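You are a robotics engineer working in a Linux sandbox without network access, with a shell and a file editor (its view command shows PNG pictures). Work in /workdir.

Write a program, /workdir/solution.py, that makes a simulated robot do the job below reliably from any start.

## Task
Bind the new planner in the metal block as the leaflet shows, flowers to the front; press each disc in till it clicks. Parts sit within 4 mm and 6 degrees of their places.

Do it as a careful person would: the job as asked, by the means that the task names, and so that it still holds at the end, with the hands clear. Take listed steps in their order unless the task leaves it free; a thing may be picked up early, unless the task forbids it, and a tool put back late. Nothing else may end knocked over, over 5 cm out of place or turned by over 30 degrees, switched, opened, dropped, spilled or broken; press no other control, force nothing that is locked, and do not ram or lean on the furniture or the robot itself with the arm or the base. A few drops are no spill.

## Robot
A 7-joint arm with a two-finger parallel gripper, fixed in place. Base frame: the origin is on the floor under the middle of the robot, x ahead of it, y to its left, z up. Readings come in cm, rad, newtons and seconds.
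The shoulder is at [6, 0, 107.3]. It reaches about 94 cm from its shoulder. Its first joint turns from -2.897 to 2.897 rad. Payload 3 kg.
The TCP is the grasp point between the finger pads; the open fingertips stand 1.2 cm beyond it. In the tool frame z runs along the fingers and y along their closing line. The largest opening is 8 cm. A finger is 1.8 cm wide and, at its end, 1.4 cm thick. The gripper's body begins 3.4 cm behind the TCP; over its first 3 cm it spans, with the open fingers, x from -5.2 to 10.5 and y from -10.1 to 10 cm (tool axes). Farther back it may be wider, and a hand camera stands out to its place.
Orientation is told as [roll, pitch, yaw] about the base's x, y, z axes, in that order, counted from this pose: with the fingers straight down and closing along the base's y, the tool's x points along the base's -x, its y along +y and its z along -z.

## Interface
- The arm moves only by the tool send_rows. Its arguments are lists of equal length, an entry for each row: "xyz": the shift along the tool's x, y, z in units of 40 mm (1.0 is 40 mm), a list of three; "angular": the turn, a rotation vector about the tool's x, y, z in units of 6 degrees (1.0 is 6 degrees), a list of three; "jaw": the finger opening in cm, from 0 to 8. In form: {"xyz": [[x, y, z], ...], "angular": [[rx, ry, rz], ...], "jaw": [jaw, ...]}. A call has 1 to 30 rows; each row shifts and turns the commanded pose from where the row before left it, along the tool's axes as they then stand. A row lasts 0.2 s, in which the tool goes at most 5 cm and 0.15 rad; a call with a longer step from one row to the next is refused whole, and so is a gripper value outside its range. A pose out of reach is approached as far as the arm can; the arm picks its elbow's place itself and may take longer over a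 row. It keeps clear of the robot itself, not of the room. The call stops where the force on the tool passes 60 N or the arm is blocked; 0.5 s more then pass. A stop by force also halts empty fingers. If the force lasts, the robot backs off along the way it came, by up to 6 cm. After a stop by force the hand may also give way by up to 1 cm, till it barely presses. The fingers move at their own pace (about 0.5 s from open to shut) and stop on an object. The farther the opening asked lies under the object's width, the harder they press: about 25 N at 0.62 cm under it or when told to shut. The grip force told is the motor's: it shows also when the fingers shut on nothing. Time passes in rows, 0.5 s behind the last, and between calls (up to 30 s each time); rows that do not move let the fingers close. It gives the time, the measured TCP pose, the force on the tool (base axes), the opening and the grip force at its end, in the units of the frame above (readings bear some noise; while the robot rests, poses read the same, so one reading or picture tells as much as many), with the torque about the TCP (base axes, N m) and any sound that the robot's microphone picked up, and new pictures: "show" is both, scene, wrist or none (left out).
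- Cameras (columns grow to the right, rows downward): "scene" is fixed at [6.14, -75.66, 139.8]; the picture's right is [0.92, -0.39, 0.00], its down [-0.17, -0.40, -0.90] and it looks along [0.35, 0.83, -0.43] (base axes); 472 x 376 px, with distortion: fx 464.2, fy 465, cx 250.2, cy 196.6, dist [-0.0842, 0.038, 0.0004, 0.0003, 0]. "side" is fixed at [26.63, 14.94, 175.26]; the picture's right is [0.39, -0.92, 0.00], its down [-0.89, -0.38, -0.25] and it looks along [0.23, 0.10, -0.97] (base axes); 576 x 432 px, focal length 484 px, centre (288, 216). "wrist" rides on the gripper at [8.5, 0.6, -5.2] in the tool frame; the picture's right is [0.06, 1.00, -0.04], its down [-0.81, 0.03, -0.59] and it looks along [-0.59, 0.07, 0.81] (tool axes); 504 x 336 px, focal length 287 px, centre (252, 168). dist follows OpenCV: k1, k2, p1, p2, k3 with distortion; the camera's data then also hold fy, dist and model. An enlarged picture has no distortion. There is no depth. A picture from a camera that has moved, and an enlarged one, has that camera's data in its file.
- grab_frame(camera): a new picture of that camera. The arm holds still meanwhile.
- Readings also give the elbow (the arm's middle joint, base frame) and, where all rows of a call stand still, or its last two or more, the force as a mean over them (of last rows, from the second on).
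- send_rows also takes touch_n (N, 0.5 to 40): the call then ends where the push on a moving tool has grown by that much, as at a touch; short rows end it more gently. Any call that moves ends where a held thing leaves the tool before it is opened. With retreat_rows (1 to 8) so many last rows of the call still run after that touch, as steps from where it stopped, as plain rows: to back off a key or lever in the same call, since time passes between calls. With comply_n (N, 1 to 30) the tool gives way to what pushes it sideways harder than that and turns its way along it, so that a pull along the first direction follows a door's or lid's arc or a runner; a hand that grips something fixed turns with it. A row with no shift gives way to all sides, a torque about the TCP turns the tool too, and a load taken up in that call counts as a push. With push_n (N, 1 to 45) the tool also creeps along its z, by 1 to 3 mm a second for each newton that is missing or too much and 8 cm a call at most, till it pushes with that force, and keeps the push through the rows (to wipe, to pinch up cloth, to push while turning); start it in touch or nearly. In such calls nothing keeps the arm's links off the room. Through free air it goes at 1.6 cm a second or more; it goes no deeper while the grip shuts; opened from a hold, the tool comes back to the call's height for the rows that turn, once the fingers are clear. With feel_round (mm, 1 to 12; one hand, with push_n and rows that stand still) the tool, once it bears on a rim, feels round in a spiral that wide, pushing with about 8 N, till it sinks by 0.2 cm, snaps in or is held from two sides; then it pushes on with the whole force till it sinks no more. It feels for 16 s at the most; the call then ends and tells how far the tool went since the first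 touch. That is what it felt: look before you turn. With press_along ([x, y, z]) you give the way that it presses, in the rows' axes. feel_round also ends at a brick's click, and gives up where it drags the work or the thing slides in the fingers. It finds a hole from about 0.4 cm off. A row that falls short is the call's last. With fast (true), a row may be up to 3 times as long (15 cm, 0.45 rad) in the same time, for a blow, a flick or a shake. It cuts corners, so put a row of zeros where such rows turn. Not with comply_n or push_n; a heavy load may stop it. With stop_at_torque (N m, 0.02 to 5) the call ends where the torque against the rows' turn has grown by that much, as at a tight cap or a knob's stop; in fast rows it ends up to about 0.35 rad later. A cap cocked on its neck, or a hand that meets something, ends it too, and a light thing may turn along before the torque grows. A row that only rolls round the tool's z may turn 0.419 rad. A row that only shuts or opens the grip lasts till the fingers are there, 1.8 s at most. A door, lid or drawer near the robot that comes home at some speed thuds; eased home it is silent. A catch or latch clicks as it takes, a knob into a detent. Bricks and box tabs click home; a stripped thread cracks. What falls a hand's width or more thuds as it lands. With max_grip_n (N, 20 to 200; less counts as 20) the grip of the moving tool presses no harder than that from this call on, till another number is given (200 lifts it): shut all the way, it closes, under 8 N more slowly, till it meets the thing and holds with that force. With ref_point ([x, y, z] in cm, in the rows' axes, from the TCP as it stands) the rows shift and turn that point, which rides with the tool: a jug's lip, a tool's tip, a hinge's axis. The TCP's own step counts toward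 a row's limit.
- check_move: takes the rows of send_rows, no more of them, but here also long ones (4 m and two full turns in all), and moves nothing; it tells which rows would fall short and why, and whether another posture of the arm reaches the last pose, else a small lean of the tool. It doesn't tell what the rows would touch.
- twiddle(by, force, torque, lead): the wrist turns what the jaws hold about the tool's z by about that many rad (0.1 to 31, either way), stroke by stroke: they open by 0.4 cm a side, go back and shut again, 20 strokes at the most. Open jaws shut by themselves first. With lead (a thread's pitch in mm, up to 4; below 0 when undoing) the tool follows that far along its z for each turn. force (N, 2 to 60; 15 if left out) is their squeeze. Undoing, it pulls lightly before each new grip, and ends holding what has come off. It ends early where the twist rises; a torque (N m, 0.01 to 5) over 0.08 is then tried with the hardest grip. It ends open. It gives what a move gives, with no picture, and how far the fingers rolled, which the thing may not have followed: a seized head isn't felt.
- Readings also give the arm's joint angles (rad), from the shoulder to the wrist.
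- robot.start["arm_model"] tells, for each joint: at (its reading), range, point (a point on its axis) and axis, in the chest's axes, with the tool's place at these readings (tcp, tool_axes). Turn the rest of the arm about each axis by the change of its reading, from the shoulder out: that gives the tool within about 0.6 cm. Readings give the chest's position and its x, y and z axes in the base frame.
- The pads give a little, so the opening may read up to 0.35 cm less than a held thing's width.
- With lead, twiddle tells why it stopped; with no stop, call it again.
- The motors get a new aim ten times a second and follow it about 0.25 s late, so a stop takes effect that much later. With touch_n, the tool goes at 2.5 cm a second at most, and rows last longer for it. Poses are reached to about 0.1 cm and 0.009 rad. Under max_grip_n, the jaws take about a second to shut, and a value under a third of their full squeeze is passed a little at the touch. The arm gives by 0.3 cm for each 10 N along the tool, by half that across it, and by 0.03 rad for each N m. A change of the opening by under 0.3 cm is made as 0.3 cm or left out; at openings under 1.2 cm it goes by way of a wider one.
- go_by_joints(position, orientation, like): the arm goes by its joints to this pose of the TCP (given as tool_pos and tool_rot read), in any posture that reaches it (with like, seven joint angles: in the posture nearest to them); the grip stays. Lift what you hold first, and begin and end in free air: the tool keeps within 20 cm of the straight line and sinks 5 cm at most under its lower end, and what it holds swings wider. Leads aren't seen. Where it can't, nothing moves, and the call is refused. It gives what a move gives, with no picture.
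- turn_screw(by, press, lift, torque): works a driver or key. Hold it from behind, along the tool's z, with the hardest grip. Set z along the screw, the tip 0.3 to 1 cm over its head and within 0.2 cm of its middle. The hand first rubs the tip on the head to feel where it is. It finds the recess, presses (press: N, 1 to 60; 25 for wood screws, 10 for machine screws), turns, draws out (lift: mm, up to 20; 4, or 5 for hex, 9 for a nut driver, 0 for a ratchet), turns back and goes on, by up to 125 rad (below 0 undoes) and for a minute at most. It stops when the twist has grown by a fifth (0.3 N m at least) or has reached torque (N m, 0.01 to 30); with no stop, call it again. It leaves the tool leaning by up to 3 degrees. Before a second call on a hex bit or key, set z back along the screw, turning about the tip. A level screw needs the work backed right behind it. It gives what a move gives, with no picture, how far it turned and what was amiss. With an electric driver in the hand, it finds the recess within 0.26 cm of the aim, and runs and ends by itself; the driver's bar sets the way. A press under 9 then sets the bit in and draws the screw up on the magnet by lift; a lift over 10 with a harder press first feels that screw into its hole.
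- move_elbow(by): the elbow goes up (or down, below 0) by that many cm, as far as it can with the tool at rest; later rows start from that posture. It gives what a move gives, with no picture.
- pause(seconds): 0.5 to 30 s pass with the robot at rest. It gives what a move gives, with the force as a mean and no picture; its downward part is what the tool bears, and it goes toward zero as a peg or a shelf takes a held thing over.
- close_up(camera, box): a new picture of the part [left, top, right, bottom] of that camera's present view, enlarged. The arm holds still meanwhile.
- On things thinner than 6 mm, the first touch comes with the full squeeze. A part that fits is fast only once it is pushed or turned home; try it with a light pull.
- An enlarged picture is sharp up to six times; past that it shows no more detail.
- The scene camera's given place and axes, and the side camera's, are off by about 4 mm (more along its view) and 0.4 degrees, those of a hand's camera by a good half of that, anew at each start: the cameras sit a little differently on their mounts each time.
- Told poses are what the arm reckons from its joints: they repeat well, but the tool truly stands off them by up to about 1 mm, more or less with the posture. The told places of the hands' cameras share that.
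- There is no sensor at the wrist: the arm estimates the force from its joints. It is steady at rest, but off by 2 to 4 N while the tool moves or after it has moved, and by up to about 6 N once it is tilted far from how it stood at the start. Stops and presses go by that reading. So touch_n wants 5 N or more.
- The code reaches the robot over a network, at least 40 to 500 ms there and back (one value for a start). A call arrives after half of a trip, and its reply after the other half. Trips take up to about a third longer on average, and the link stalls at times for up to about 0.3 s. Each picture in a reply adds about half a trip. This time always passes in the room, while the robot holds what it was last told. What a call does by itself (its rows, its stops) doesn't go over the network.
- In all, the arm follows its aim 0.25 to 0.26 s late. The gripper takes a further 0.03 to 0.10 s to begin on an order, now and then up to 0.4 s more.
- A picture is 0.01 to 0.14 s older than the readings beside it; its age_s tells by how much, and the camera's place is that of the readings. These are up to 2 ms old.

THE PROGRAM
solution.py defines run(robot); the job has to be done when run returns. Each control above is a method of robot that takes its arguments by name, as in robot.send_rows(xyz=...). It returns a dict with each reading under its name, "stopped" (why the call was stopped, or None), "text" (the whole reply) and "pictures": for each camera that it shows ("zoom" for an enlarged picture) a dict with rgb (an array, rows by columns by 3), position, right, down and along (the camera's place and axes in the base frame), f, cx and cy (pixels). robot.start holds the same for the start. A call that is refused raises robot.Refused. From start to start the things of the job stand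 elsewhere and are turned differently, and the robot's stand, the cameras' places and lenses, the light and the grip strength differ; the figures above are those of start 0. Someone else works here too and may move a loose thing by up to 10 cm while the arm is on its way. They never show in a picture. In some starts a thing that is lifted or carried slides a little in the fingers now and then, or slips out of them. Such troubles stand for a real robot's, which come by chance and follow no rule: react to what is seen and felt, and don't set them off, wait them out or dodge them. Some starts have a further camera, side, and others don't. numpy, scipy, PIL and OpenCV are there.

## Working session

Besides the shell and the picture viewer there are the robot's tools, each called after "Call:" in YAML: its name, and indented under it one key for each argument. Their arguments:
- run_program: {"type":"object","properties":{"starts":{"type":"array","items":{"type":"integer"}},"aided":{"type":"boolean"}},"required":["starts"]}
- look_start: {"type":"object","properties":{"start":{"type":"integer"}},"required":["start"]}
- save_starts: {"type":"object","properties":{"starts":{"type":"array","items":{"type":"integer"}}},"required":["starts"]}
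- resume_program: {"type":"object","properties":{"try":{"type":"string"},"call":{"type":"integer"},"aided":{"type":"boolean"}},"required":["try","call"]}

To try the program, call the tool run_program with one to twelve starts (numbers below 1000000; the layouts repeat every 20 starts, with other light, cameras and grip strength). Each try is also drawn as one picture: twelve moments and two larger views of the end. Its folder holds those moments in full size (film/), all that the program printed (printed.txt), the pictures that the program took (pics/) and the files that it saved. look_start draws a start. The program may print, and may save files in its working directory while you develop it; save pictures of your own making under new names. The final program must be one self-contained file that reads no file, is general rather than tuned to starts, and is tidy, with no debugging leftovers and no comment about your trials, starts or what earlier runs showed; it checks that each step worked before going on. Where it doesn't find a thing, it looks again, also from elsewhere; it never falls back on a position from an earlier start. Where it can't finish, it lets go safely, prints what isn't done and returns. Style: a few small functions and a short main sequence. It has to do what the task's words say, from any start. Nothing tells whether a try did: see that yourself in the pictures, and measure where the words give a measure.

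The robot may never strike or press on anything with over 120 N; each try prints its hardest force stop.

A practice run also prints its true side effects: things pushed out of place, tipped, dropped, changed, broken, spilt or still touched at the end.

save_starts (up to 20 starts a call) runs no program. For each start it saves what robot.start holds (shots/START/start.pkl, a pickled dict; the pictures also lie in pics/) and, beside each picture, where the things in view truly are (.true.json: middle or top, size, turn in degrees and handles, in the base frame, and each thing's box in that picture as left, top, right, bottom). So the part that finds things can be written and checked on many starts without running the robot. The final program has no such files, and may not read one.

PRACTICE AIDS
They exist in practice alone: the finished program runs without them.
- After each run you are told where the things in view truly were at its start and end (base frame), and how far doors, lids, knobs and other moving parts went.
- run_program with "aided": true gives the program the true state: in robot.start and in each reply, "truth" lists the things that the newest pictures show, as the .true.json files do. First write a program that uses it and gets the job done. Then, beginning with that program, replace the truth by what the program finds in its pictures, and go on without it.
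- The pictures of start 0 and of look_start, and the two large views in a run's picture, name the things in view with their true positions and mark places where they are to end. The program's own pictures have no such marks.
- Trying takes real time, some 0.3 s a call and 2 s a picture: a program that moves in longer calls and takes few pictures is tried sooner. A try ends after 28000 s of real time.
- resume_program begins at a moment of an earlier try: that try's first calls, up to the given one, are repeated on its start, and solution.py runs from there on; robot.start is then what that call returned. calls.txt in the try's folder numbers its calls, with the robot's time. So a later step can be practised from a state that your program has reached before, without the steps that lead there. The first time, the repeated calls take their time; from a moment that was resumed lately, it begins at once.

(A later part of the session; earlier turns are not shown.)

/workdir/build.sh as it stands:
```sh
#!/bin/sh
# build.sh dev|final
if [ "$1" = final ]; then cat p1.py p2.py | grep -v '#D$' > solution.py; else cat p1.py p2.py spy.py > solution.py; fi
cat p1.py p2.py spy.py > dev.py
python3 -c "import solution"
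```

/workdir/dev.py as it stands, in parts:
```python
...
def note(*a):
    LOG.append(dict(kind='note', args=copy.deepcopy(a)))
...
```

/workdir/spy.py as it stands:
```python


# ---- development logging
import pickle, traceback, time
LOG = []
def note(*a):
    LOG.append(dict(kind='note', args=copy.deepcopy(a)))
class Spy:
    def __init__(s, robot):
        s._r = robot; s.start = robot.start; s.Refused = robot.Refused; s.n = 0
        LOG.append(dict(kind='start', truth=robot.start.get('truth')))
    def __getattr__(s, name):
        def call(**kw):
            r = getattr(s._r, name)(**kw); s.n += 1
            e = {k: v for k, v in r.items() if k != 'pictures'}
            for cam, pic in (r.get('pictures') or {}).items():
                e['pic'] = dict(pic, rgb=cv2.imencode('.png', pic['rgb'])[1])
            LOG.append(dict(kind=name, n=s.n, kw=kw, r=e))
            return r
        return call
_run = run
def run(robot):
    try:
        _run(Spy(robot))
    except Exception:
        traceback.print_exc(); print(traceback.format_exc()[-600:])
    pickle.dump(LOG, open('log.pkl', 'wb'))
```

```bash
cd /workdir && ./build.sh final && wc solution.py && sed -n 1,420p solution.py
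```

```text
  899  5261 41112 solution.py
"""Binds a disc-bound planner: five pages go into the block's slots, seven discs into their notches.

Everything is found with the hand camera. Lengths are in cm. A pose is [x, y, z, yaw, pitch, scale]
of the middle of a thing's top; the sizes below hold at scale 1, and the scale is measured.
"""
import copy
from contextlib import suppress
from itertools import product

import cv2
import numpy as np
from scipy.ndimage import gaussian_filter1d, maximum_filter1d
from scipy.optimize import least_squares
from scipy.spatial.transform import Rotation

X, Y, Z, YAW, PITCH, SCALE = range(6)
UP = np.array([0.0, 0.0, 1.0])

BLOCK = (22.0, 9.0, 5.0)                  # length, width, height
HOLDER = (22.4, 6.4, 1.8)
COVER = (19.0, 0.3, 12.4)
SECTION = (17.8, 0.5, 11.7)
DISC = 4.4
SLOTS = (1.55, 0.82, 0.0, -0.82, -1.55)   # across the block, from the back to the front
NOTCHES = 2.54 * np.arange(-3, 4)         # along a page
NOTCH_WIDTH = 0.58
SEATS = 3.1 * np.arange(-3, 4)            # along the disc holder
DISC_RISE = 0.9                           # a seated disc's middle over the holder or the pages
RACK_FLOOR = 0.6                          # a page's foot over the table, in the rack
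SPINE = 8.0                               # the seated pages' top over the block

# In the leaflet's order: the pages with their hues, then the discs with their notches.
PAGE_HUES = {"back cover": 265, "blue section": 212, "yellow section": 47, "pink section": 345, "front cover": 168}
DISCS = [("gold", notch) for notch in NOTCHES[0::2]] + [("red", notch) for notch in NOTCHES[1::2]]


# ---------------------------------------------------------------- geometry

def heading(yaw):
    return np.array([np.cos(yaw), np.sin(yaw), 0.0])


def wrap(angle, period=2 * np.pi):
    return (angle + period / 2) % period - period / 2


def turn(yaw, pitch=0.0):
    return Rotation.from_euler("yz", [pitch, yaw]).as_matrix()


def place(pose, points):
    """Points of a thing, in the base frame."""
    return pose[:3] + pose[SCALE] * np.asarray(points, float) @ turn(pose[YAW], pose[PITCH]).T


def shifted(pose, offset):
    return np.r_[place(pose, offset), pose[YAW:]]


def grid(xs, ys, zs=0.0):
    return np.stack(np.meshgrid(xs, ys, zs), -1).squeeze()


def page_size(name):
    return COVER if "cover" in name else SECTION


def outline(*lines):
    """Short pieces (middle, end, is a bright ridge) of lines (from, to, pieces, is a bright ridge)."""
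    rows = [np.r_[p + (q - p) / 2, q, ridge] for a, b, count, ridge in lines
            for p, q in zip(np.linspace(a, b, count + 1), np.linspace(a, b, count + 1)[1:])]
    return np.array(rows)


def box_lines(size, eye=(0, 0)):
    """A box's four sides against the table: at its top, or at its foot where they face the eye."""
    x, y, height = size[X] / 2, size[Y] / 2, size[Z]
    return ([(*grid([0.3 - x, x - 0.3], s * y, -height * (s * eye[Y] > y)), 14, False) for s in (-1, 1)]
            + [(*grid(s * x, [0.3 - y, y - 0.3], -height * (s * eye[X] > x)), 10, False) for s in (-1, 1)])


def silhouette(view, pose, size):
    return view, outline(*box_lines(size, (view.position - pose[:3]) @ turn(pose[YAW])))


def teeth(size):
    """Where each tooth of a page's notched edge begins and ends."""
    sides = np.r_[-size[X] / 2, NOTCHES - NOTCH_WIDTH / 2, NOTCHES + NOTCH_WIDTH / 2, size[X] / 2]
    return np.sort(sides).reshape(-1, 2)


def page_face(size):
    """The edges of a page that show from its -y side."""
    sides, y = teeth(size).ravel(), size[Y] / 2
    return outline(*[((x, -y, -0.2), (x, -y, -1.1), 1, False) for x in sides[1:-1]],
                   *[((x, -y, -0.2), (x, -y, -3.2), 4, False) for x in sides[[0, -1]]],
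                   *[((a + 0.2, y, 0), (b - 0.2, y, 0), 2, False) for a, b in teeth(size)])


def page_top(size):
    """The edges of a page that show from above."""
    y = size[Y] / 2
    return outline(*[((a + 0.2, s, 0), (b - 0.2, s, 0), 2, False) for a, b in teeth(size) for s in (-y, y)],
                   *[((x, -0.7 * y, 0), (x, 0.7 * y, 0), 2, False) for x in teeth(size).ravel()])


def rim(angles):
    """Points on an upright disc's rim, counted from its top."""
    return DISC / 2 * np.c_[0 * angles, np.sin(angles), np.cos(angles)]


STACK = grid([-9.7, 9.7], [-1.9, 1.9], [0, SPINE + 0.2])   # the corners of the pages in the block
BLOCK_OUTLINE = outline(*box_lines(BLOCK), *[((-8.5, y, 0), (8.5, y, 0), 8, True)
                                             for y in (-1.23, -0.41, 0.41, 1.23)])
DISC_FLANKS = outline(*[(*rim(side * np.r_[a, a + 0.12]), 1, False)
                        for side in (-1, 1) for a in np.arange(0.8, 1.6, 0.12)])


# ---------------------------------------------------------------- pictures

class View:
    """A hand-camera picture. `mount` corrects the camera's told place and axes."""

    def __init__(self, picture, mount, white=1.0):
        self.rgb = np.ascontiguousarray(picture["rgb"] / white, np.float32)
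        self.position = np.array(picture["position"], float)
        self.axes = np.column_stack([picture[k] for k in ("right", "down", "along")])
        self.focal = picture["f"]
        self.centre = np.array([picture["cx"], picture["cy"]]) - 0.5
        self.mount = mount

    def project(self, points):
        seen = (points - self.position) @ self.axes - self.mount[:3]
        seen = seen @ Rotation.from_rotvec(self.mount[3:]).as_matrix()
        return seen[..., :2] / np.maximum(seen[..., 2:], 0.1) * self.focal + self.centre

    def altered(self, **changes):
        view = copy.copy(self)
        vars(view).update(changes)
        return view

    def without(self, pose, corners):
        """This view with a box blanked out."""
        hull = cv2.convexHull(self.project(place(pose, corners.reshape(-1, 3))).astype(np.int32))
        return self.altered(rgb=cv2.fillConvexPoly(self.rgb.copy(), hull, (np.nan,) * 3))

    def pixels(self, where):
        """Colours at picture coordinates; NaN outside the picture."""
        flat = where.reshape(len(where), -1, 2).astype(np.float32)
        colours = cv2.remap(self.rgb, flat, None, cv2.INTER_LINEAR, borderValue=(np.nan,) * 3)
        return colours.reshape(where.shape[:-1] + (3,))

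    def colours(self, pose, points):
        return self.pixels(self.project(place(pose, points)))

    def colour(self, pose, points):
        colours = self.colours(pose, points).reshape(-1, 3)
        return np.ma.median(np.ma.masked_invalid(colours), 0).filled(0)

    def frame(self, height, yaw=0.0):
        """The level pose at this height that the camera looks at."""
        along = self.axes[:, 2]
        return np.r_[self.position + along * (height - self.position[Z]) / along[Z], yaw, 0, 1]


def find_edges(view, pose, model, reach):
    """For each piece of the model: the sharpest edge within `reach` pixels, its normal, and if there is one."""
    middle = view.project(place(pose, model[:, :3]))
    along = view.project(place(pose, model[:, 3:6])) - middle
    normal = along[:, ::-1] * [1, -1] / np.linalg.norm(along, axis=1, keepdims=True)
    steps = np.arange(-reach - 3, reach + 3.1, 0.5)
    profile = view.pixels(middle[:, None, None] + steps[:, None, None] * normal[:, None, None]
                          + np.linspace(-1, 1, 9)[:, None] * along[:, None, None]).mean(2)
    ridge = model[:, 6] > 0
    sharp = np.linalg.norm(gaussian_filter1d(profile, 1.5, axis=1, order=1), axis=2)
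    sharp[ridge] = -3 * gaussian_filter1d(profile[ridge].mean(2), 2.2, axis=1, order=2) * (reach <= 2)
    inside = np.isfinite(profile).all((1, 2))
    sharp = np.nan_to_num(sharp)
    index = sharp[:, 6:-6].argmax(1) + 6
    before, peak, after = (sharp[np.arange(len(index)), index + k] for k in (-1, 0, 1))
    offset = steps[index] + 0.25 * np.clip((before - after) / np.minimum(before - 2 * peak + after, -1e-6), -1, 1)
    found = inside & (peak >= np.maximum(before, after)) & (peak > 1.0)
    return middle + offset[:, None] * normal, normal, found, inside


def fit(sights, pose, slack, reaches=(6, 3, 2, 2), mount_slack=0.0):
    """Lays a thing's edges onto pictures; a sight is (view, model). The pose may change by about `slack`,
    the camera's mount by about `mount_slack`. Returns the share of edges that agree in the poorer
    sights, and the pose."""
    mount = sights[0][0].mount
    start = np.r_[pose, mount]
    slack = np.r_[slack, np.broadcast_to(mount_slack, 6)]
    spread = np.diag(slack)[:, slack > 0]
    change = np.zeros(spread.shape[1])

    def misses(change):
        state = start + spread @ change
        mount[:] = state[6:]
        return [((view.project(place(state[:6], model[:, :3])) - at) * normal).sum(1)[found]
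                for (view, model), (at, normal, found, _) in zip(sights, edges)]

    def costs(change, soft):
        return np.r_[soft * np.arctan(np.concatenate(misses(change)) / soft), 0.5 * change]

    for reach in reaches:
        edges = [find_edges(view, pose, model, reach) for view, model in sights]
        change = least_squares(costs, change, args=(max(0.6, reach / 5),)).x
        pose = (start + spread @ change)[:6]
    shares = [np.sum(abs(miss) < 1.2) / max(inside.sum(), len(inside) / 4)
              for miss, (*_, inside) in zip(misses(change), edges)]
    return sorted(shares)[len(shares) // 3], pose


def best(scored):
    return max(scored, key=lambda item: item[0], default=(0, None))


def find_bar(view, height, weights, inner, outer):
    """The (contrast, pose) at which a mix of log colours is highest in all inner boxes against all outer
    ones. A box is (x, y, length, width) and stands for its mirror images too."""
    cell, peaks = 0.4, []
    cells = grid(*[np.arange(-55, 55, cell)] * 2)

    def means(plan, boxes):
        for x, y, *size in boxes:
            counts = [int(extent / cell) | 1 for extent in size]
            mean = cv2.sepFilter2D(plan, -1, *[np.full(n, 1 / n) for n in counts])
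            for dx, dy in {(x, y), (-x, y), (x, -y), (-x, -y)}:
                yield np.roll(mean, (round(dy / cell), round(dx / cell)), (0, 1))

    for yaw in np.radians(np.arange(0, 180, 3)):
        frame = view.frame(height, yaw)
        plan = np.log(view.colours(frame, cells) + 10) @ np.float32(weights)
        contrast = np.nan_to_num(np.min(list(means(plan, inner)), 0) - np.max(list(means(plan, outer)), 0))
        contrast = cv2.GaussianBlur(contrast, (0, 0), 1)
        peaks.append((contrast.max(), shifted(frame, cells.reshape(-1, 3)[contrast.argmax()])))
    return best(peaks)


def spot_block(view, table):
    """Fine dark lines in a plain frame."""
    lines = view.altered(rgb=cv2.morphologyEx(view.rgb, cv2.MORPH_BLACKHAT, np.ones((5, 5))))
    return find_bar(lines, table + BLOCK[Z], (0.33, 0.33, 0.33), [(0, 0, 5, 3), (6.5, 0, 5, 3)],
                    [(0, 3.2, 6, 1), (6.5, 3.2, 6, 1), (10.4, 0, 1, 6)])


def edge_plan(view, pose, cells):
    """For these cells of a plane: near 1 on an edge along its y, near -1 on an edge along its x."""
    plan = cv2.GaussianBlur(np.log(view.colours(pose, cells) + 20), (0, 0), 0.7)
    across, along = (np.nan_to_num(np.linalg.norm(g, axis=2)) for g in np.gradient(plan, axis=(0, 1)))
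    return (along - across) / (along + across + 0.03)


def spot_moved_block(views, last):
    """The pose near the last one that best shows the block's sides and corners; pages may hide the rest."""
    cells, peaks = grid(*[np.arange(-192, 192) / 8] * 2), []
    x, y = np.abs(np.meshgrid(np.arange(-88, 89) / 8, np.arange(-36, 37) / 8))
    border = 3.0 * (x == BLOCK[X] / 2) * (y > 2.8) - (y == BLOCK[Y] / 2)
    for yaw in last[YAW] + np.radians(np.arange(-30, 31)):
        pose = np.r_[last[:3], yaw, last[PITCH:]]
        score = cv2.filter2D(sum(edge_plan(view, pose, cells) for view in views), -1, border)
        peaks.append((score.max(), shifted(pose, cells.reshape(-1, 3)[score.argmax()])))
    return best(peaks)[1]


def fit_block(views, pose):
    sights = [(view.without(pose, STACK), BLOCK_OUTLINE) for view in views]
    return fit(sights, pose, [0.5, 0.5, 0, 0.03, 0, 0], (6, 3, 2, 2))


def label_brightness(view, block, side):
    """The middle of a flank against its ends; the front's label is dark."""
    middle, ends = (view.colour(block, grid(xs, side * BLOCK[Y] / 2, [-3, -2.5, -2])).sum()
                    for xs in (np.arange(-4, 4.1, 0.5), [-8, -7, 7, 8]))
    return middle / (ends + 1)


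def spot_holder(view, table):
    """A dark, reddish bar."""
    return find_bar(view, table + HOLDER[Z], (1, -1.5, -0.5), [(0, 0, 7, 5.4), (7.6, 0, 6, 5.4)],
                    [(0, 5.2, 7, 2), (7.6, 5.2, 6, 2), (13.2, 0, 2, 6)])


def hue_saturation(colours):
    """Hues in degrees, and saturations from 0 to 1."""
    hsv = cv2.cvtColor(np.nan_to_num(colours).reshape(1, -1, 3).astype(np.float32) + 5, cv2.COLOR_RGB2HSV)
    return np.moveaxis(hsv.reshape(colours.shape)[..., :2], -1, 0)


def spot_rack(view, table, block):
    """The (area, pose) of the largest patch of cool colours, the covers', away from the block."""
    frame, cells = view.frame(table + 9), grid(*[np.arange(-55, 55, 0.5)] * 2)
    rest = view.without(block, grid([-11, 11], [-3, 3], [0, SPINE + 1]))
    hue, saturation = hue_saturation(rest.colours(frame, cells))
    cool = (abs(hue - 215) < 75) & (saturation > 0.25)
    area = cv2.GaussianBlur(cool.astype(np.float32), (0, 0), 12)
    return area.max(), shifted(frame, cells.reshape(-1, 3)[area.argmax()])


def notched_edges(view, frame, size, yaws):
    """Poses near `frame` at which the picture looks most like the top of a page: [(score, pose)]."""
    cell, peaks = 0.1, []
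    cells = grid(np.arange(-19, 19, cell), np.arange(-17, 17, cell))
    xs = np.arange(-110, 111) * cell
    comb = np.exp(-((xs[:, None] - teeth(size).ravel()) / 0.13) ** 2 / 2).max(1)
    comb = comb / comb.sum() - (comb < 0.1) / np.sum(comb < 0.1)
    for yaw in yaws:
        pose = np.r_[frame[:3], yaw, frame[PITCH:]]
        cuts = cv2.sepFilter2D(edge_plan(view, pose, cells), -1, comb, np.full(7, 1 / 7))
        scores = cuts.max(1)
        for row in np.flatnonzero((scores == maximum_filter1d(scores, 31)) & (scores > 0.12)):
            peaks.append((scores[row], shifted(pose, cells[row, cuts[row].argmax()])))
    kept = []
    for score, pose in sorted(peaks, key=lambda peak: -peak[0]):
        if all(abs((pose - other)[:3] @ heading(other[YAW] + np.pi / 2)) > 2.5 for _, other in kept):
            kept.append((score, pose))
    return kept[:7]


def fit_face(view, size, pose):
    starts = [shifted(pose, [0, y, 0]) for y in (-0.3, 0, 0.3, 0.6)]
    return best(fit([(view, page_face(size))], start, [0.5, 0.5, 0.05, 0.02, 0, 0], (4, 2, 2)) for start in starts)


def page_name(view, size, pose):
    """Which page has the colour of these teeth."""
    hue, saturation = hue_saturation(view.colour(pose, grid(NOTCHES[1:] - 1.27, -size[Y] / 2, [-0.3, -0.6, -0.9])))
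    name = min(PAGE_HUES, key=lambda name: abs(wrap(PAGE_HUES[name] - hue, 360)))
    return name if page_size(name) == size and saturation > 0.15 else None


def shows_flowers(view, pose):
    """Whether the front cover's -y side has other colours than its own."""
    face = grid(np.arange(-7, 7, 0.2), -COVER[Y] / 2, np.arange(-7, -2, 0.2))
    hue, saturation = hue_saturation(view.colours(pose, face))
    return np.mean((abs(hue - PAGE_HUES["front cover"]) > 50) & (saturation > 0)) > 0.1


def read_rack(view, rack):
    """The poses of the pages in the rack, by name. `rack` is a guess, on the table."""
    found = []
    for size in (COVER, SECTION):
        tops = shifted(rack, [0, 0, RACK_FLOOR + size[Z]])
        for score, guess in notched_edges(view, tops, size, rack[YAW] + np.radians(np.arange(-4, 5))):
            share, pose = fit_face(view, size, guess)
            if share > 0.6 and score + share > 1.0:
                found.append((score + share, page_name(view, size, pose), pose))
    return {name: pose for _, name, pose in sorted(found, key=lambda page: page[0]) if name}


def fit_holder(view, pose):
    dimmed = view.altered(rgb=view.rgb / 5)   # so that faint edges don't count
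    starts = [shifted(pose, [x, y, 0]) for x, y in product(np.linspace(-1.8, 1.8, 7), (-0.6, 0, 0.6))]
    return best(fit([silhouette(dimmed, pose, HOLDER)], start, [1, 1, 0.05, 0.05, 0, 0], (5, 3, 2))
                for start in starts)


def disc_score(views, holder, seat, colour):
    """How much more vivid than the holder's wood this seat shows that colour."""
    crown = foot = wood = 0
    for view in views:
        eye = (view.position - holder[:3]) @ turn(holder[YAW])
        arc = np.arctan2(eye[Y], eye[Z]) + np.linspace(-0.9, 0.9, 11)
        crown += view.colour(holder, [seat, 0, DISC_RISE] + 0.98 * rim(arc))
        foot += view.colour(holder, grid(seat, np.linspace(-1.5, 1.5, 11)))
        wood += view.colour(holder, grid(SEATS, -2.7))
    seen = "gold" if wrap(hue_saturation(crown)[0], 360) > 17 else "red"
    return (seen == colour) * (np.ptp(crown) + np.ptp(foot)) / np.ptp(wood)


# ---------------------------------------------------------------- the arm

SHOULDER = np.array([6.0, 0.0, 107.3])
ARM_LENGTH = 71.5                         # from the shoulder to the wrist, nearly stretched
TOOL_AXES = np.diag([-1.0, 1.0, -1.0])    # in the hand's forward, left and up
FINGERTIPS = -1.2 * UP                    # from the TCP
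OPEN = 8.0
MOUNT_SLACK = [0.25, 0.25, 0.35, 0.005, 0.005, 0.005]   # how far the camera's told place and axes may be off


class Mishap(Exception):
    """A step went wrong and may be tried again."""


class Trouble(Exception):
    """The job can't go on."""


def azimuth(point):
    return np.arctan2(point[Y] - SHOULDER[Y], point[X] - SHOULDER[X])


def radius(point):
    return np.hypot(*(point[:2] - SHOULDER[:2]))


def twist(point, yaw):
    """How far the last joint stands from the middle of its range."""
    return wrap(yaw - azimuth(point) - np.pi / 4)


def easier(point, yaw):
    """This yaw or its opposite, whichever twists the wrist less."""
    return min((yaw, yaw + np.pi), key=lambda yaw: abs(twist(point, yaw)))


def hand_axes(attitude):
    """Forward, left and up of the hand, for its tilt about x and y and its yaw."""
    return Rotation.from_rotvec(attitude * [1, 1, 0]).as_matrix() @ turn(attitude[Z])


def stance(point, yaw, at, pitch):
    """The TCP and attitude that bring the hand's point `at` to `point`; it leans only as reach demands."""
    outward = heading(azimuth(point))
    yaw = azimuth(point) + np.pi / 4 + twist(point, yaw)
    for lean in np.arange(0, 1.2, 0.003):
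        attitude = pitch * heading(yaw + np.pi / 2) - lean * np.cross(UP, outward) + yaw * UP
        axes = hand_axes(attitude)
        tcp = point[:3] - axes @ at
        aside = np.cross(axes[:, Z], np.cross(tcp - SHOULDER, axes[:, Z]))
```

```bash
cd /workdir && sed -n 420,900p solution.py
```

```text
        aside = np.cross(axes[:, Z], np.cross(tcp - SHOULDER, axes[:, Z]))
        wrist = tcp + 20.7 * axes[:, Z] - 8.8 * aside / np.linalg.norm(aside)
        if np.linalg.norm(wrist - SHOULDER) < ARM_LENGTH:
            break
    return tcp, attitude


class Arm:
    """Moves in base coordinates. A point `at` of the hand is [forward, left, up] from the TCP."""

    def __init__(self, robot):
        self.robot = robot
        self.jaw = OPEN
        self.taken_at = None                  # TCP and yaw where the thing in the fingers was gripped
        self.snaps = self.pops = 0            # how often a disc was heard to click in, and to come loose
        self.mount, self.white = np.zeros(6), np.ones(3)
        self.read(robot.start)
        self.eye = (robot.start["pictures"]["wrist"]["position"] - self.tcp) @ self.axes
        self.safe_height = SHOULDER[Z]

    def listen(self, reply):
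        heard = str(reply.get("heard"))
        self.snaps += heard.count("snap") + heard.count("click")
        self.pops += heard.count("pop")
        return reply

    def read(self, reply):
        self.reply = self.listen(reply)
        self.tcp = np.array(reply["tool_pos"], float)
        self.axes = Rotation.from_euler("xyz", reply["tool_rot"]).as_matrix()
        tilt = np.cross(UP, self.axes[:, Z]) / np.sinc(np.arccos(min(self.axes[Z, Z], 1)) / np.pi)
        level = hand_axes(tilt).T @ self.axes
        joints = reply["joint angles"]
        wound = joints[0] + joints[2] - joints[6]
        self.attitude = tilt + UP * (wound + wrap(np.arctan2(level[Y, X], level[X, X]) - wound))

    def send(self, stances, **options):
        """Runs through these (TCP, hand axes), a row each."""
        steps = list(zip([(self.tcp, self.axes), *stances], stances))
        self.read(self.robot.send_rows(
            xyz=[(TOOL_AXES @ a.T @ (q - p) / 4).tolist() for (p, a), (q, _) in steps],
            angular=[(TOOL_AXES @ Rotation.from_matrix(a.T @ b).as_rotvec(degrees=True) / 6).tolist()
                     for (_, a), (_, b) in steps],
            jaw=[self.jaw] * len(steps), **options))
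        if self.taken_at and self.reply["width"] < 0.1:
            self.taken_at = None
            raise Mishap("it slipped from the fingers")

    def go(self, point, yaw, at=(0, 0, 0), pitch=0.0, step=4.5, **options):
        """Goes straight there. Tells whether a touch ended the move."""
        tcp, attitude = stance(point, yaw, at, pitch)
        if abs(wrap(attitude[Z] - self.attitude[Z])) < 0.2:
            attitude[Z] = self.attitude[Z] + wrap(attitude[Z] - self.attitude[Z])
        while True:
            distance, angle = np.linalg.norm(tcp - self.tcp), np.linalg.norm(attitude - self.attitude)
            count = int(max(distance / step, angle / 0.13)) + 1
            path = zip(np.linspace(self.tcp, tcp, count + 1), np.linspace(self.attitude, attitude, count + 1))
            self.send([(p, hand_axes(a)) for p, a in path][1:31], **options)
            if count <= 30 or self.reply["stopped"]:
                return bool(self.reply["stopped"])

    def rise(self):
        if self.tcp[Z] < self.safe_height - 0.5:
            self.go(np.r_[self.tcp[:2], self.safe_height], self.attitude[Z])

    def untwist(self):
        """Brings the elbow, which drifts aside over many moves, back into the arm's plane."""
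        joints = np.array(self.reply["joint angles"])
        if abs(joints[2]) > 0.5:
            joints[[0, 2, 4, 6]] = azimuth(self.tcp), 0, 0, azimuth(self.tcp) - self.attitude[Z]
            with suppress(self.robot.Refused):
                self.read(self.robot.go_by_joints(
                    position=self.reply["tool_pos"], orientation=self.reply["tool_rot"], like=joints.tolist()))

    def travel(self, point, yaw, at=(0, 0, 0), pitch=0.0):
        """Goes there over everything on the table."""
        tcp, _ = stance(point, yaw, at, pitch)
        self.rise()
        if tcp[Z] < self.safe_height - 0.5:
            self.go(np.r_[tcp[:2], self.safe_height], yaw)
        self.go(point, yaw, at, pitch)

    def settle(self, point, yaw, at):
        """Works off the last millimetre by which the hand's point `at` misses its aim."""
        aim = stance(point, yaw, at, 0.0)[1][Z]
        for _ in range(8):
            miss = point[:3] - self.tcp - self.axes @ at
            askew = wrap(aim - self.attitude[Z])
            along, across, _ = abs(miss @ self.axes)
            if along < 0.06 and across + 4.5 * abs(askew) < 0.055:
                break
            self.send([(self.tcp + 0.8 * miss, self.axes @ turn(0.8 * askew))])
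        if max(along, across) > 0.3:
            raise Mishap("the hand did not get there")

    def grip(self, *openings):
        for self.jaw in map(float, openings):
            self.send([(self.tcp, self.axes)] * 2)

    def pinch(self):
        """Shuts on a thin thing, the last of the way from rest so as not to strike it."""
        self.grip(0.7, 0.33, 0)
        if self.reply["grasp_force"] < 18:
            self.grip(0.8, 0)
        if not 0.1 < self.reply["width"] < 0.8:
            self.grip(1.7)
            raise Mishap("the fingers missed it")
        self.taken_at = self.tcp, self.attitude[Z]

    def release(self, *openings):
        self.taken_at = None
        self.grip(*openings)

    def put_back(self):
        """Sets what the fingers may hold down where it was taken."""
        if self.taken_at:
            tcp, yaw = self.taken_at
            with suppress(Mishap):
                self.travel(tcp + 5 * UP, yaw)
                self.settle(tcp + 5 * UP, yaw, np.zeros(3))
                self.go(tcp, yaw, step=0.2, touch_n=9)
            self.release(1.7)

    def look(self):
        reply = self.listen(self.robot.grab_frame(camera="wrist"))
        return View(reply["pictures"]["wrist"], self.mount, self.white)

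    def view(self, point, yaw, at=(0, 0, 0), pitch=0.0):
        """A picture from there, or with as much of that yaw as the wrist allows."""
        self.travel(point, yaw - twist(point, yaw) + np.clip(twist(point, yaw), -2.6, 2.6), at, pitch)
        return self.look()


# ---------------------------------------------------------------- finding things

class Bench:
    """Where the things on the table are."""

    def __init__(self, arm):
        self.arm = arm
        self.table, self.scale = 74.0, 1.0    # rough, till the block is measured
        self.block = self.rack = self.holder = None
        self.rack_drawn = 0.0                 # how far the rack has been drawn closer
        self.filled = []                      # the notches that have a disc
        self.overview = []

    def across(self):
        """The hand's yaw at which a held disc stands across the pages."""
        return easier(self.block, self.block[YAW] + np.pi / 2)

    def guesses(self, what, last, spot, least):
        """Likely poses of a thing: where it was, where the overview shows it, then from new overviews."""
        if last is not None:
            yield last
        for reach, first in ((0, 0), (52, -5), (58, -22)):
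            if reach:
                sweep = np.radians(np.arange(first, 120, 35))[::1 if azimuth(self.arm.tcp) < 0.8 else -1]
                self.overview = [self.arm.view(SHOULDER + reach * heading(yaw) + 17 * UP, yaw, pitch=0.35)
                                 for yaw in sweep]
            score, pose = best((score, pose) for score, pose in map(spot, self.overview)
                               if score > least and 42 < radius(pose) < 90)
            if score:
                yield np.r_[pose[:SCALE], self.scale]
        raise Trouble(f"the {what} was not found")

    def circle_block(self, pose):
        """Views from all sides, and among them those of the block's -y and +y flanks."""
        steep, level = [], {}
        for quarter in sorted((-1, 0, 1, 2), key=lambda k: twist(pose, pose[YAW] + k * np.pi / 2)):
            yaw = pose[YAW] + quarter * np.pi / 2
            if quarter % 2:
                steep.append(self.arm.view(pose, yaw, (8, 0, -26), 0.6))
            level[quarter] = self.arm.view(pose, yaw, (4 * (quarter % 2), 0, -13))
        return [*steep, *level.values()], (level[1], level[-1])

    def measure_block(self):
        """Finds the block's pose and front, and from it the table's height, the camera's mount and its white."""
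        arm = self.arm
        for pose in self.guesses("block", None, lambda view: spot_block(view, self.table), 0.5):
            views, flanks = self.circle_block(pose)
            sights = [(view, BLOCK_OUTLINE) for view in views]
            arm.mount[:] = 0
            _, pose = fit(sights, pose, [2, 2, 2, 0.1, 0, 0.05], (24, 16))
            share, pose = fit(sights, pose, [1, 1, 1, 0.05, 0, 0.05], (16, 8, 4, 2, 2), MOUNT_SLACK)
            front, back = (label_brightness(view, pose, side) for view, side in zip(flanks, (-1, 1)))
            if share > 0.6 and abs(front - back) > 0.12:
                break
        pose[YAW] += np.pi * (back < front)
        self.block, self.scale = pose, pose[SCALE]
        self.table = pose[Z] - BLOCK[Z] * self.scale
        grey = np.array([view.colour(pose, grid(np.arange(-9, 10), [-3.2, 3.2])) for view in views])
        arm.white = np.median(grey / grey.mean(1, keepdims=True), 0)
        self.overview = [view.altered(rgb=view.rgb / arm.white) for view in self.overview]
        arm.safe_height = self.table + 29

    def spot_rack(self, view):
        area, pose = spot_rack(view, self.table, self.block)
        if area > 0.08:
            tops = np.r_[pose[:2], self.table + 13 * self.scale, 0, 0, self.scale]
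            score, edge = best(notched_edges(view, tops, COVER, np.radians(np.arange(0, 180, 2))))
            if score > 0.25:
                return area + score, np.r_[pose[:2], self.table, edge[YAW:]]
        return 0, None

    def find_pages(self, name):
        """The pages in the rack; this one is among them."""
        for rack in self.guesses(name, self.rack, self.spot_rack, 0):
            rack[YAW] = azimuth(rack) - np.pi / 2 + wrap(rack[YAW] + np.pi / 2 - azimuth(rack), np.pi)
            pages = read_rack(self.arm.view(rack, rack[YAW] + np.pi / 2, (7, 0, -32)), rack)
            self.arm.untwist()
            if name in pages:
                self.rack = np.mean(list(pages.values()), 0)
                self.rack[Z] = self.table
                return pages

    def moved(self, pose):
        """Whether this pose of the block is another than the known one."""
        return np.abs(place(pose, STACK) - place(self.block, STACK)).max() > 0.3

    def check_block(self, yaw):
        """Makes sure that the block still stands where it did, else finds it anew. The hand comes at this yaw."""
        arm, guess = self.arm, self.block
        at = (5, -3.5 * arm.eye[Y], guess[Z] - arm.safe_height)   # a held page then hides only the slots
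        share, pose = fit_block([arm.view(guess, yaw, at)], guess)
        if share > 0.75 and not self.moved(pose):
            return
        for height in (28, 28, 32, 28, 30):
            views = [arm.view(guess, guess[YAW] + side * np.pi / 2, (8, 0, -height), 0.6) for side in (-1, 1)]
            share, pose = fit_block(views, spot_moved_block(views, self.block))
            if share > 0.75 and np.linalg.norm(pose[:2] - guess[:2]) < 2:
                self.block = pose
                return
            guess = pose
        raise Trouble("the block was not found")

    def find_disc(self, colour):
        """The pose of the holder's seat that most clearly has a disc of this colour."""
        for guess in self.guesses(f"{colour} disc", self.holder, lambda view: spot_holder(view, self.table), 0.4):
            above = self.arm.view(guess, easier(guess, guess[YAW] + np.pi / 2), (8, 0, -28), 0.6)
            self.arm.untwist()
            seen = spot_holder(above, self.table)[1]
            if np.linalg.norm(seen[:2] - guess[:2]) < 12:
                guess = seen
            yaw = easier(guess, guess[YAW] + np.pi / 2)
            front = self.arm.view(guess, yaw, (4, 0, -17))
            height = self.table + HOLDER[Z] * self.scale
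            share, pose = fit_holder(front, np.r_[guess[:2], height, yaw - np.pi / 2, 0, self.scale])
            if share > 0.8:
                self.holder = pose
                score, seat = best((disc_score((above, front), pose, seat, colour), seat) for seat in SEATS)
                if score > 1.9:
                    return shifted(pose, [seat, 0, DISC_RISE])


# ---------------------------------------------------------------- pages

PAGE_GRIP = 0.7 * UP                      # a page's top, from the TCP
UPRIGHT_REACH = 79.5                      # with the fingers straight down
NUDGES = ((0, 0), (0, 0), (0, 0.13), (0, -0.13), (0.25, 0), (-0.25, 0),   # along and across a slot, in turn
          (0, 0.26), (0, -0.26), (0.5, 0), (-0.5, 0))


def straddle(arm, top, yaw, at):
    """Lowers the open fingers round a thing till its top is at the hand's point `at`."""
    arm.go(top, yaw, -1.8 * UP)
    if arm.go(top, yaw, at, step=0.5, touch_n=8):
        raise Mishap("the fingers met something")


def slide_rack(arm, bench, page, distance):
    """Slides the rack away from the robot (or closer, below 0), with the fingers loosely round this page."""
    yaw = easier(page, page[YAW])
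    arm.jaw = 2.4
    arm.travel(page, yaw, -4 * UP)
    straddle(arm, page, yaw, PAGE_GRIP)
    arm.grip(0.7)
    arm.go(shifted(page, [0, distance + 0.5 * np.sign(distance), 0]), yaw, PAGE_GRIP, step=0.4, touch_n=15)
    arm.grip(3.4)
    arm.rise()
    bench.rack_drawn -= distance
    bench.rack = shifted(bench.rack, [0, distance, 0])


def reach_page(arm, bench, name):
    """The page's pose. A rack too far for the upright hand is drawn closer, and goes back with its last page."""
    for _ in range(3):
        arm.jaw = OPEN
        pages = bench.find_pages(name)
        page, farthest = pages[name], max(map(radius, pages.values()))
        room = (UPRIGHT_REACH - 1 - farthest) / max(np.sin(azimuth(page) - page[YAW]), 0.6)
        distance = min(room, bench.rack_drawn)
        if radius(page) < UPRIGHT_REACH and (name != "front cover" or distance < 1.5):
            return page
        slide_rack(arm, bench, min(pages.values(), key=radius), distance)
    raise Mishap("the rack would not slide")


def face_page(arm, size, rough):
    """A close view of a page's face, and its pose. The notches repeat, so a notch further on is compared too."""
    front = arm.view(rough, rough[YAW] + np.pi / 2, (6, 0, -11))
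    share, page = fit_face(front, size, rough)
    rival_share, rival = best(fit_face(front, size, shifted(page, [x, 0, 0])) for x in NOTCHES[[2, 4]])
    share, page = fit_face(front, size, rival if rival_share > share + 0.1 else page)
    if share < 0.5:
        raise Mishap("it was not where it had been seen")
    return front, page


def take_page(arm, bench, name):
    """Lifts the page out of the rack. Returns its foot in the hand, and the hand's turn against the block."""
    size, block = page_size(name), bench.block
    front, page = face_page(arm, size, reach_page(arm, bench, name))
    ways = [(twist(page, page[YAW] + taken) ** 8 + twist(block, block[YAW] + placed) ** 8, taken, placed)
            for taken, placed in product((0, np.pi), repeat=2)
            if name != "front cover" or (taken == placed) == shows_flowers(front, page)]
    _, taken, placed = min(ways)              # the way that twists the wrist least
    arm.jaw = 2.4
    arm.travel(page, page[YAW] + taken, -7 * UP)
    sights = [(front, page_face(size)), (arm.look(), page_top(size))]
    share, page = fit(sights, page, [0.5, 0.5, 0.2, 0.02, 0, 0], (4, 2, 2))
    if share < 0.2:
        raise Mishap("it was not where it had been seen")
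    yaw, drop = page[YAW] + taken, size[Z] * bench.scale * UP
    straddle(arm, page, yaw, PAGE_GRIP)
    arm.settle(page[:3] - drop, yaw, PAGE_GRIP - drop)
    arm.pinch()
    foot = (page[:3] - drop - arm.tcp) @ arm.axes * [1, 0, 1]
    arm.go(arm.tcp + 3.6 * UP, yaw, step=1)
    return foot, placed


def insert_page(arm, bench, slot, foot, placed):
    """Lowers the page into its slot till the fingers near the other pages, and lets it slide home."""
    bench.check_block(bench.block[YAW] + placed)
    yaw, depth = bench.block[YAW] + placed, -foot[Z] - SPINE * bench.scale - 1.45
    arm.travel(place(bench.block, [0, -3.2, 3]), yaw, foot)
    for along, across in NUDGES:
        mouth = place(bench.block, [along, slot + across, 0])
        arm.go(mouth + 2.2 * UP, yaw, foot, step=1)
        arm.settle(mouth + 2.2 * UP, yaw, foot)
        if not arm.go(mouth + 0.4 * UP, yaw, foot, step=0.2, touch_n=9):
            arm.settle(mouth + 0.4 * UP, yaw, foot)
            arm.go(mouth - depth * UP, yaw, foot, step=0.2, touch_n=9)
        if arm.tcp[Z] + foot[Z] < mouth[Z] - depth + 0.3:
            return arm.release(1.5, 4)
    raise Mishap("it did not enter its slot")


def page_is_seated(arm, bench, name, slot):
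    """Looks, if need be from two places, whether this page stands at home in its slot."""
    size, home = page_size(name), shifted(bench.block, [0, slot, SPINE])
    arm.rise()
    arm.jaw = OPEN
    for at in ((5, 0, -12), (5, 1.3, -8)):
        view = arm.view(home, home[YAW] + np.pi / 2, at)
        share, pose = fit([(view, page_face(size))], home, [0.3, 0.02, 0.3, 0, 0, 0], (3, 2, 2))
        if share > 0.42 and np.linalg.norm(pose - home) < 0.8 and page_name(view, size, pose) == name:
            return name != "front cover" or shows_flowers(view, pose)
    return False


def bind_page(arm, bench, name, slot):
    for _ in range(4):
        try:
            insert_page(arm, bench, slot, *take_page(arm, bench, name))
        except Mishap as mishap:
            print(f"The {name}: {mishap}.")
            arm.put_back()
        if page_is_seated(arm, bench, name, slot):
            return
    raise Trouble(f"the {name} is not in its slot")


# ---------------------------------------------------------------- discs

DISC_GRIP = 0.25 * UP                     # a disc's top, from the TCP
PRESSES = ((0, 28), (0, 40), (0.12, 48), (-0.12, 48), (0, 48), (0.25, 48), (-0.25, 48))   # cm aside, newtons


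def take_disc(arm, bench, colour):
    """Lifts a disc of this colour out of the holder. Returns its middle in the hand."""
    arm.rise()
    arm.jaw = OPEN
    seat = bench.find_disc(colour)
    yaw = seat[YAW] + np.pi / 2
    face = arm.view(seat, easier(seat, seat[YAW]), (4, 0, -14))
    share, disc = fit([(face, DISC_FLANKS)], seat, [0.2, 0.2, 0, 0, 0, 0], (5, 3, 2))
    rolled = np.clip((disc - seat)[:3] @ heading(yaw), -0.3, 0.3) * (share > 0.5)
    top = place(seat, [0, rolled, DISC / 2])
    arm.jaw = 1.7
    arm.travel(top, yaw, -6 * UP)
    sight = silhouette(arm.look(), bench.holder, HOLDER)
    share, _ = fit([sight], bench.holder, [0.2, 0.2, 0.1, 0.01, 0, 0], (3, 2))
    if share < 0.4:
        raise Mishap("the holder was not where it had been seen")
    straddle(arm, top, yaw, DISC_GRIP)
    arm.settle(top, yaw, DISC_GRIP)
    arm.pinch()
    middle = (top - DISC / 2 * bench.scale * UP - arm.tcp) @ arm.axes * [1, 0, 1]
    arm.go(arm.tcp + 3 * UP, yaw, step=1)
    return middle


def push(arm, force):
    """One short push straight down, and off. The arm gives upward and outward, so the stroke slants inward."""
    give = (0.01 + 0.0008 * radius(arm.tcp)) * UP + 0.015 * heading(azimuth(arm.tcp))
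    arm.send([(arm.tcp - part / 3 * force * give, arm.axes) for part in (1, 2, 3)])
    load = np.clip(arm.reply["contact_force"][Z], 0, force)
    arm.send([(arm.tcp + part / 3 * load * give, arm.axes) for part in (1, 2, 3)])


def press_home(arm, homes, yaw, at):
    """Presses the hand's point `at` onto these places in turn, harder and harder. Tells whether it clicked."""
    snaps = arm.snaps
    for (aside, force), home in product(PRESSES, homes):
        point = place(home, [0, aside, 0])
        arm.go(point + 2.6 * UP, yaw, at, step=1)
        arm.settle(point + 2.6 * UP, yaw, at)
        touched = arm.go(point - 0.8 * UP, yaw, at, step=0.15, touch_n=8)
        if touched and arm.snaps == snaps:
            push(arm, force)
        if arm.snaps > snaps or not touched:
            break
        arm.go(point + 2.6 * UP, yaw, at, step=1)
    return arm.snaps > snaps


def insert_disc(arm, bench, notch, middle):
    bench.check_block(bench.across())
    home, yaw = shifted(bench.block, [notch, 0, SPINE + DISC_RISE]), bench.across()
    arm.travel(place(home, [0, 0, 4]), yaw, middle)
    press_home(arm, [home], yaw, middle)
    arm.release(1.0)
    arm.go(place(home, [0, 0, 4]), yaw, FINGERTIPS, step=1)
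    bench.filled.append(notch)


def secure_discs(arm, bench):
    """Presses with the shut fingertips if the last disc has not clicked in, or if any has come loose again."""
    tops = [shifted(bench.block, [notch, 0, SPINE + DISC_RISE + DISC / 2]) for notch in bench.filled[::-1]]
    for _ in range(len(tops) + 3):
        if arm.snaps - arm.pops >= len(tops):
            return
        arm.grip(0)
        if not press_home(arm, tops if arm.pops else tops[:1], bench.across(), FINGERTIPS):
            break
        arm.go(arm.tcp + 2 * UP, bench.across())
    raise Trouble("a disc did not click in")


def bind_disc(arm, bench, colour, notch):
    for _ in range(4):
        try:
            if notch not in bench.filled:
                insert_disc(arm, bench, notch, take_disc(arm, bench, colour))
            return secure_discs(arm, bench)
        except Mishap as mishap:
            print(f"A {colour} disc: {mishap}.")
            arm.put_back()
    raise Trouble(f"a {colour} disc is not in its notch")


# ---------------------------------------------------------------- the job

def run(robot):
    arm = Arm(robot)
    bench = Bench(arm)
    left = [*PAGE_HUES, *(f"{colour} disc" for colour, _ in DISCS)]
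    try:
        bench.measure_block()
        for name, slot in zip(PAGE_HUES, SLOTS):
            bind_page(arm, bench, name, slot)
            del left[0]
        for colour, notch in DISCS:
            bind_disc(arm, bench, colour, notch)
            del left[0]
    except (Trouble, robot.Refused) as trouble:
        print(f"Stopped: {trouble}. Not done: {', '.join(left)}.")
        arm.put_back()
    arm.rise()
```

```bash
cd /workdir; ./build.sh dev; grep -c "note(" solution.py
```

```text
23
```

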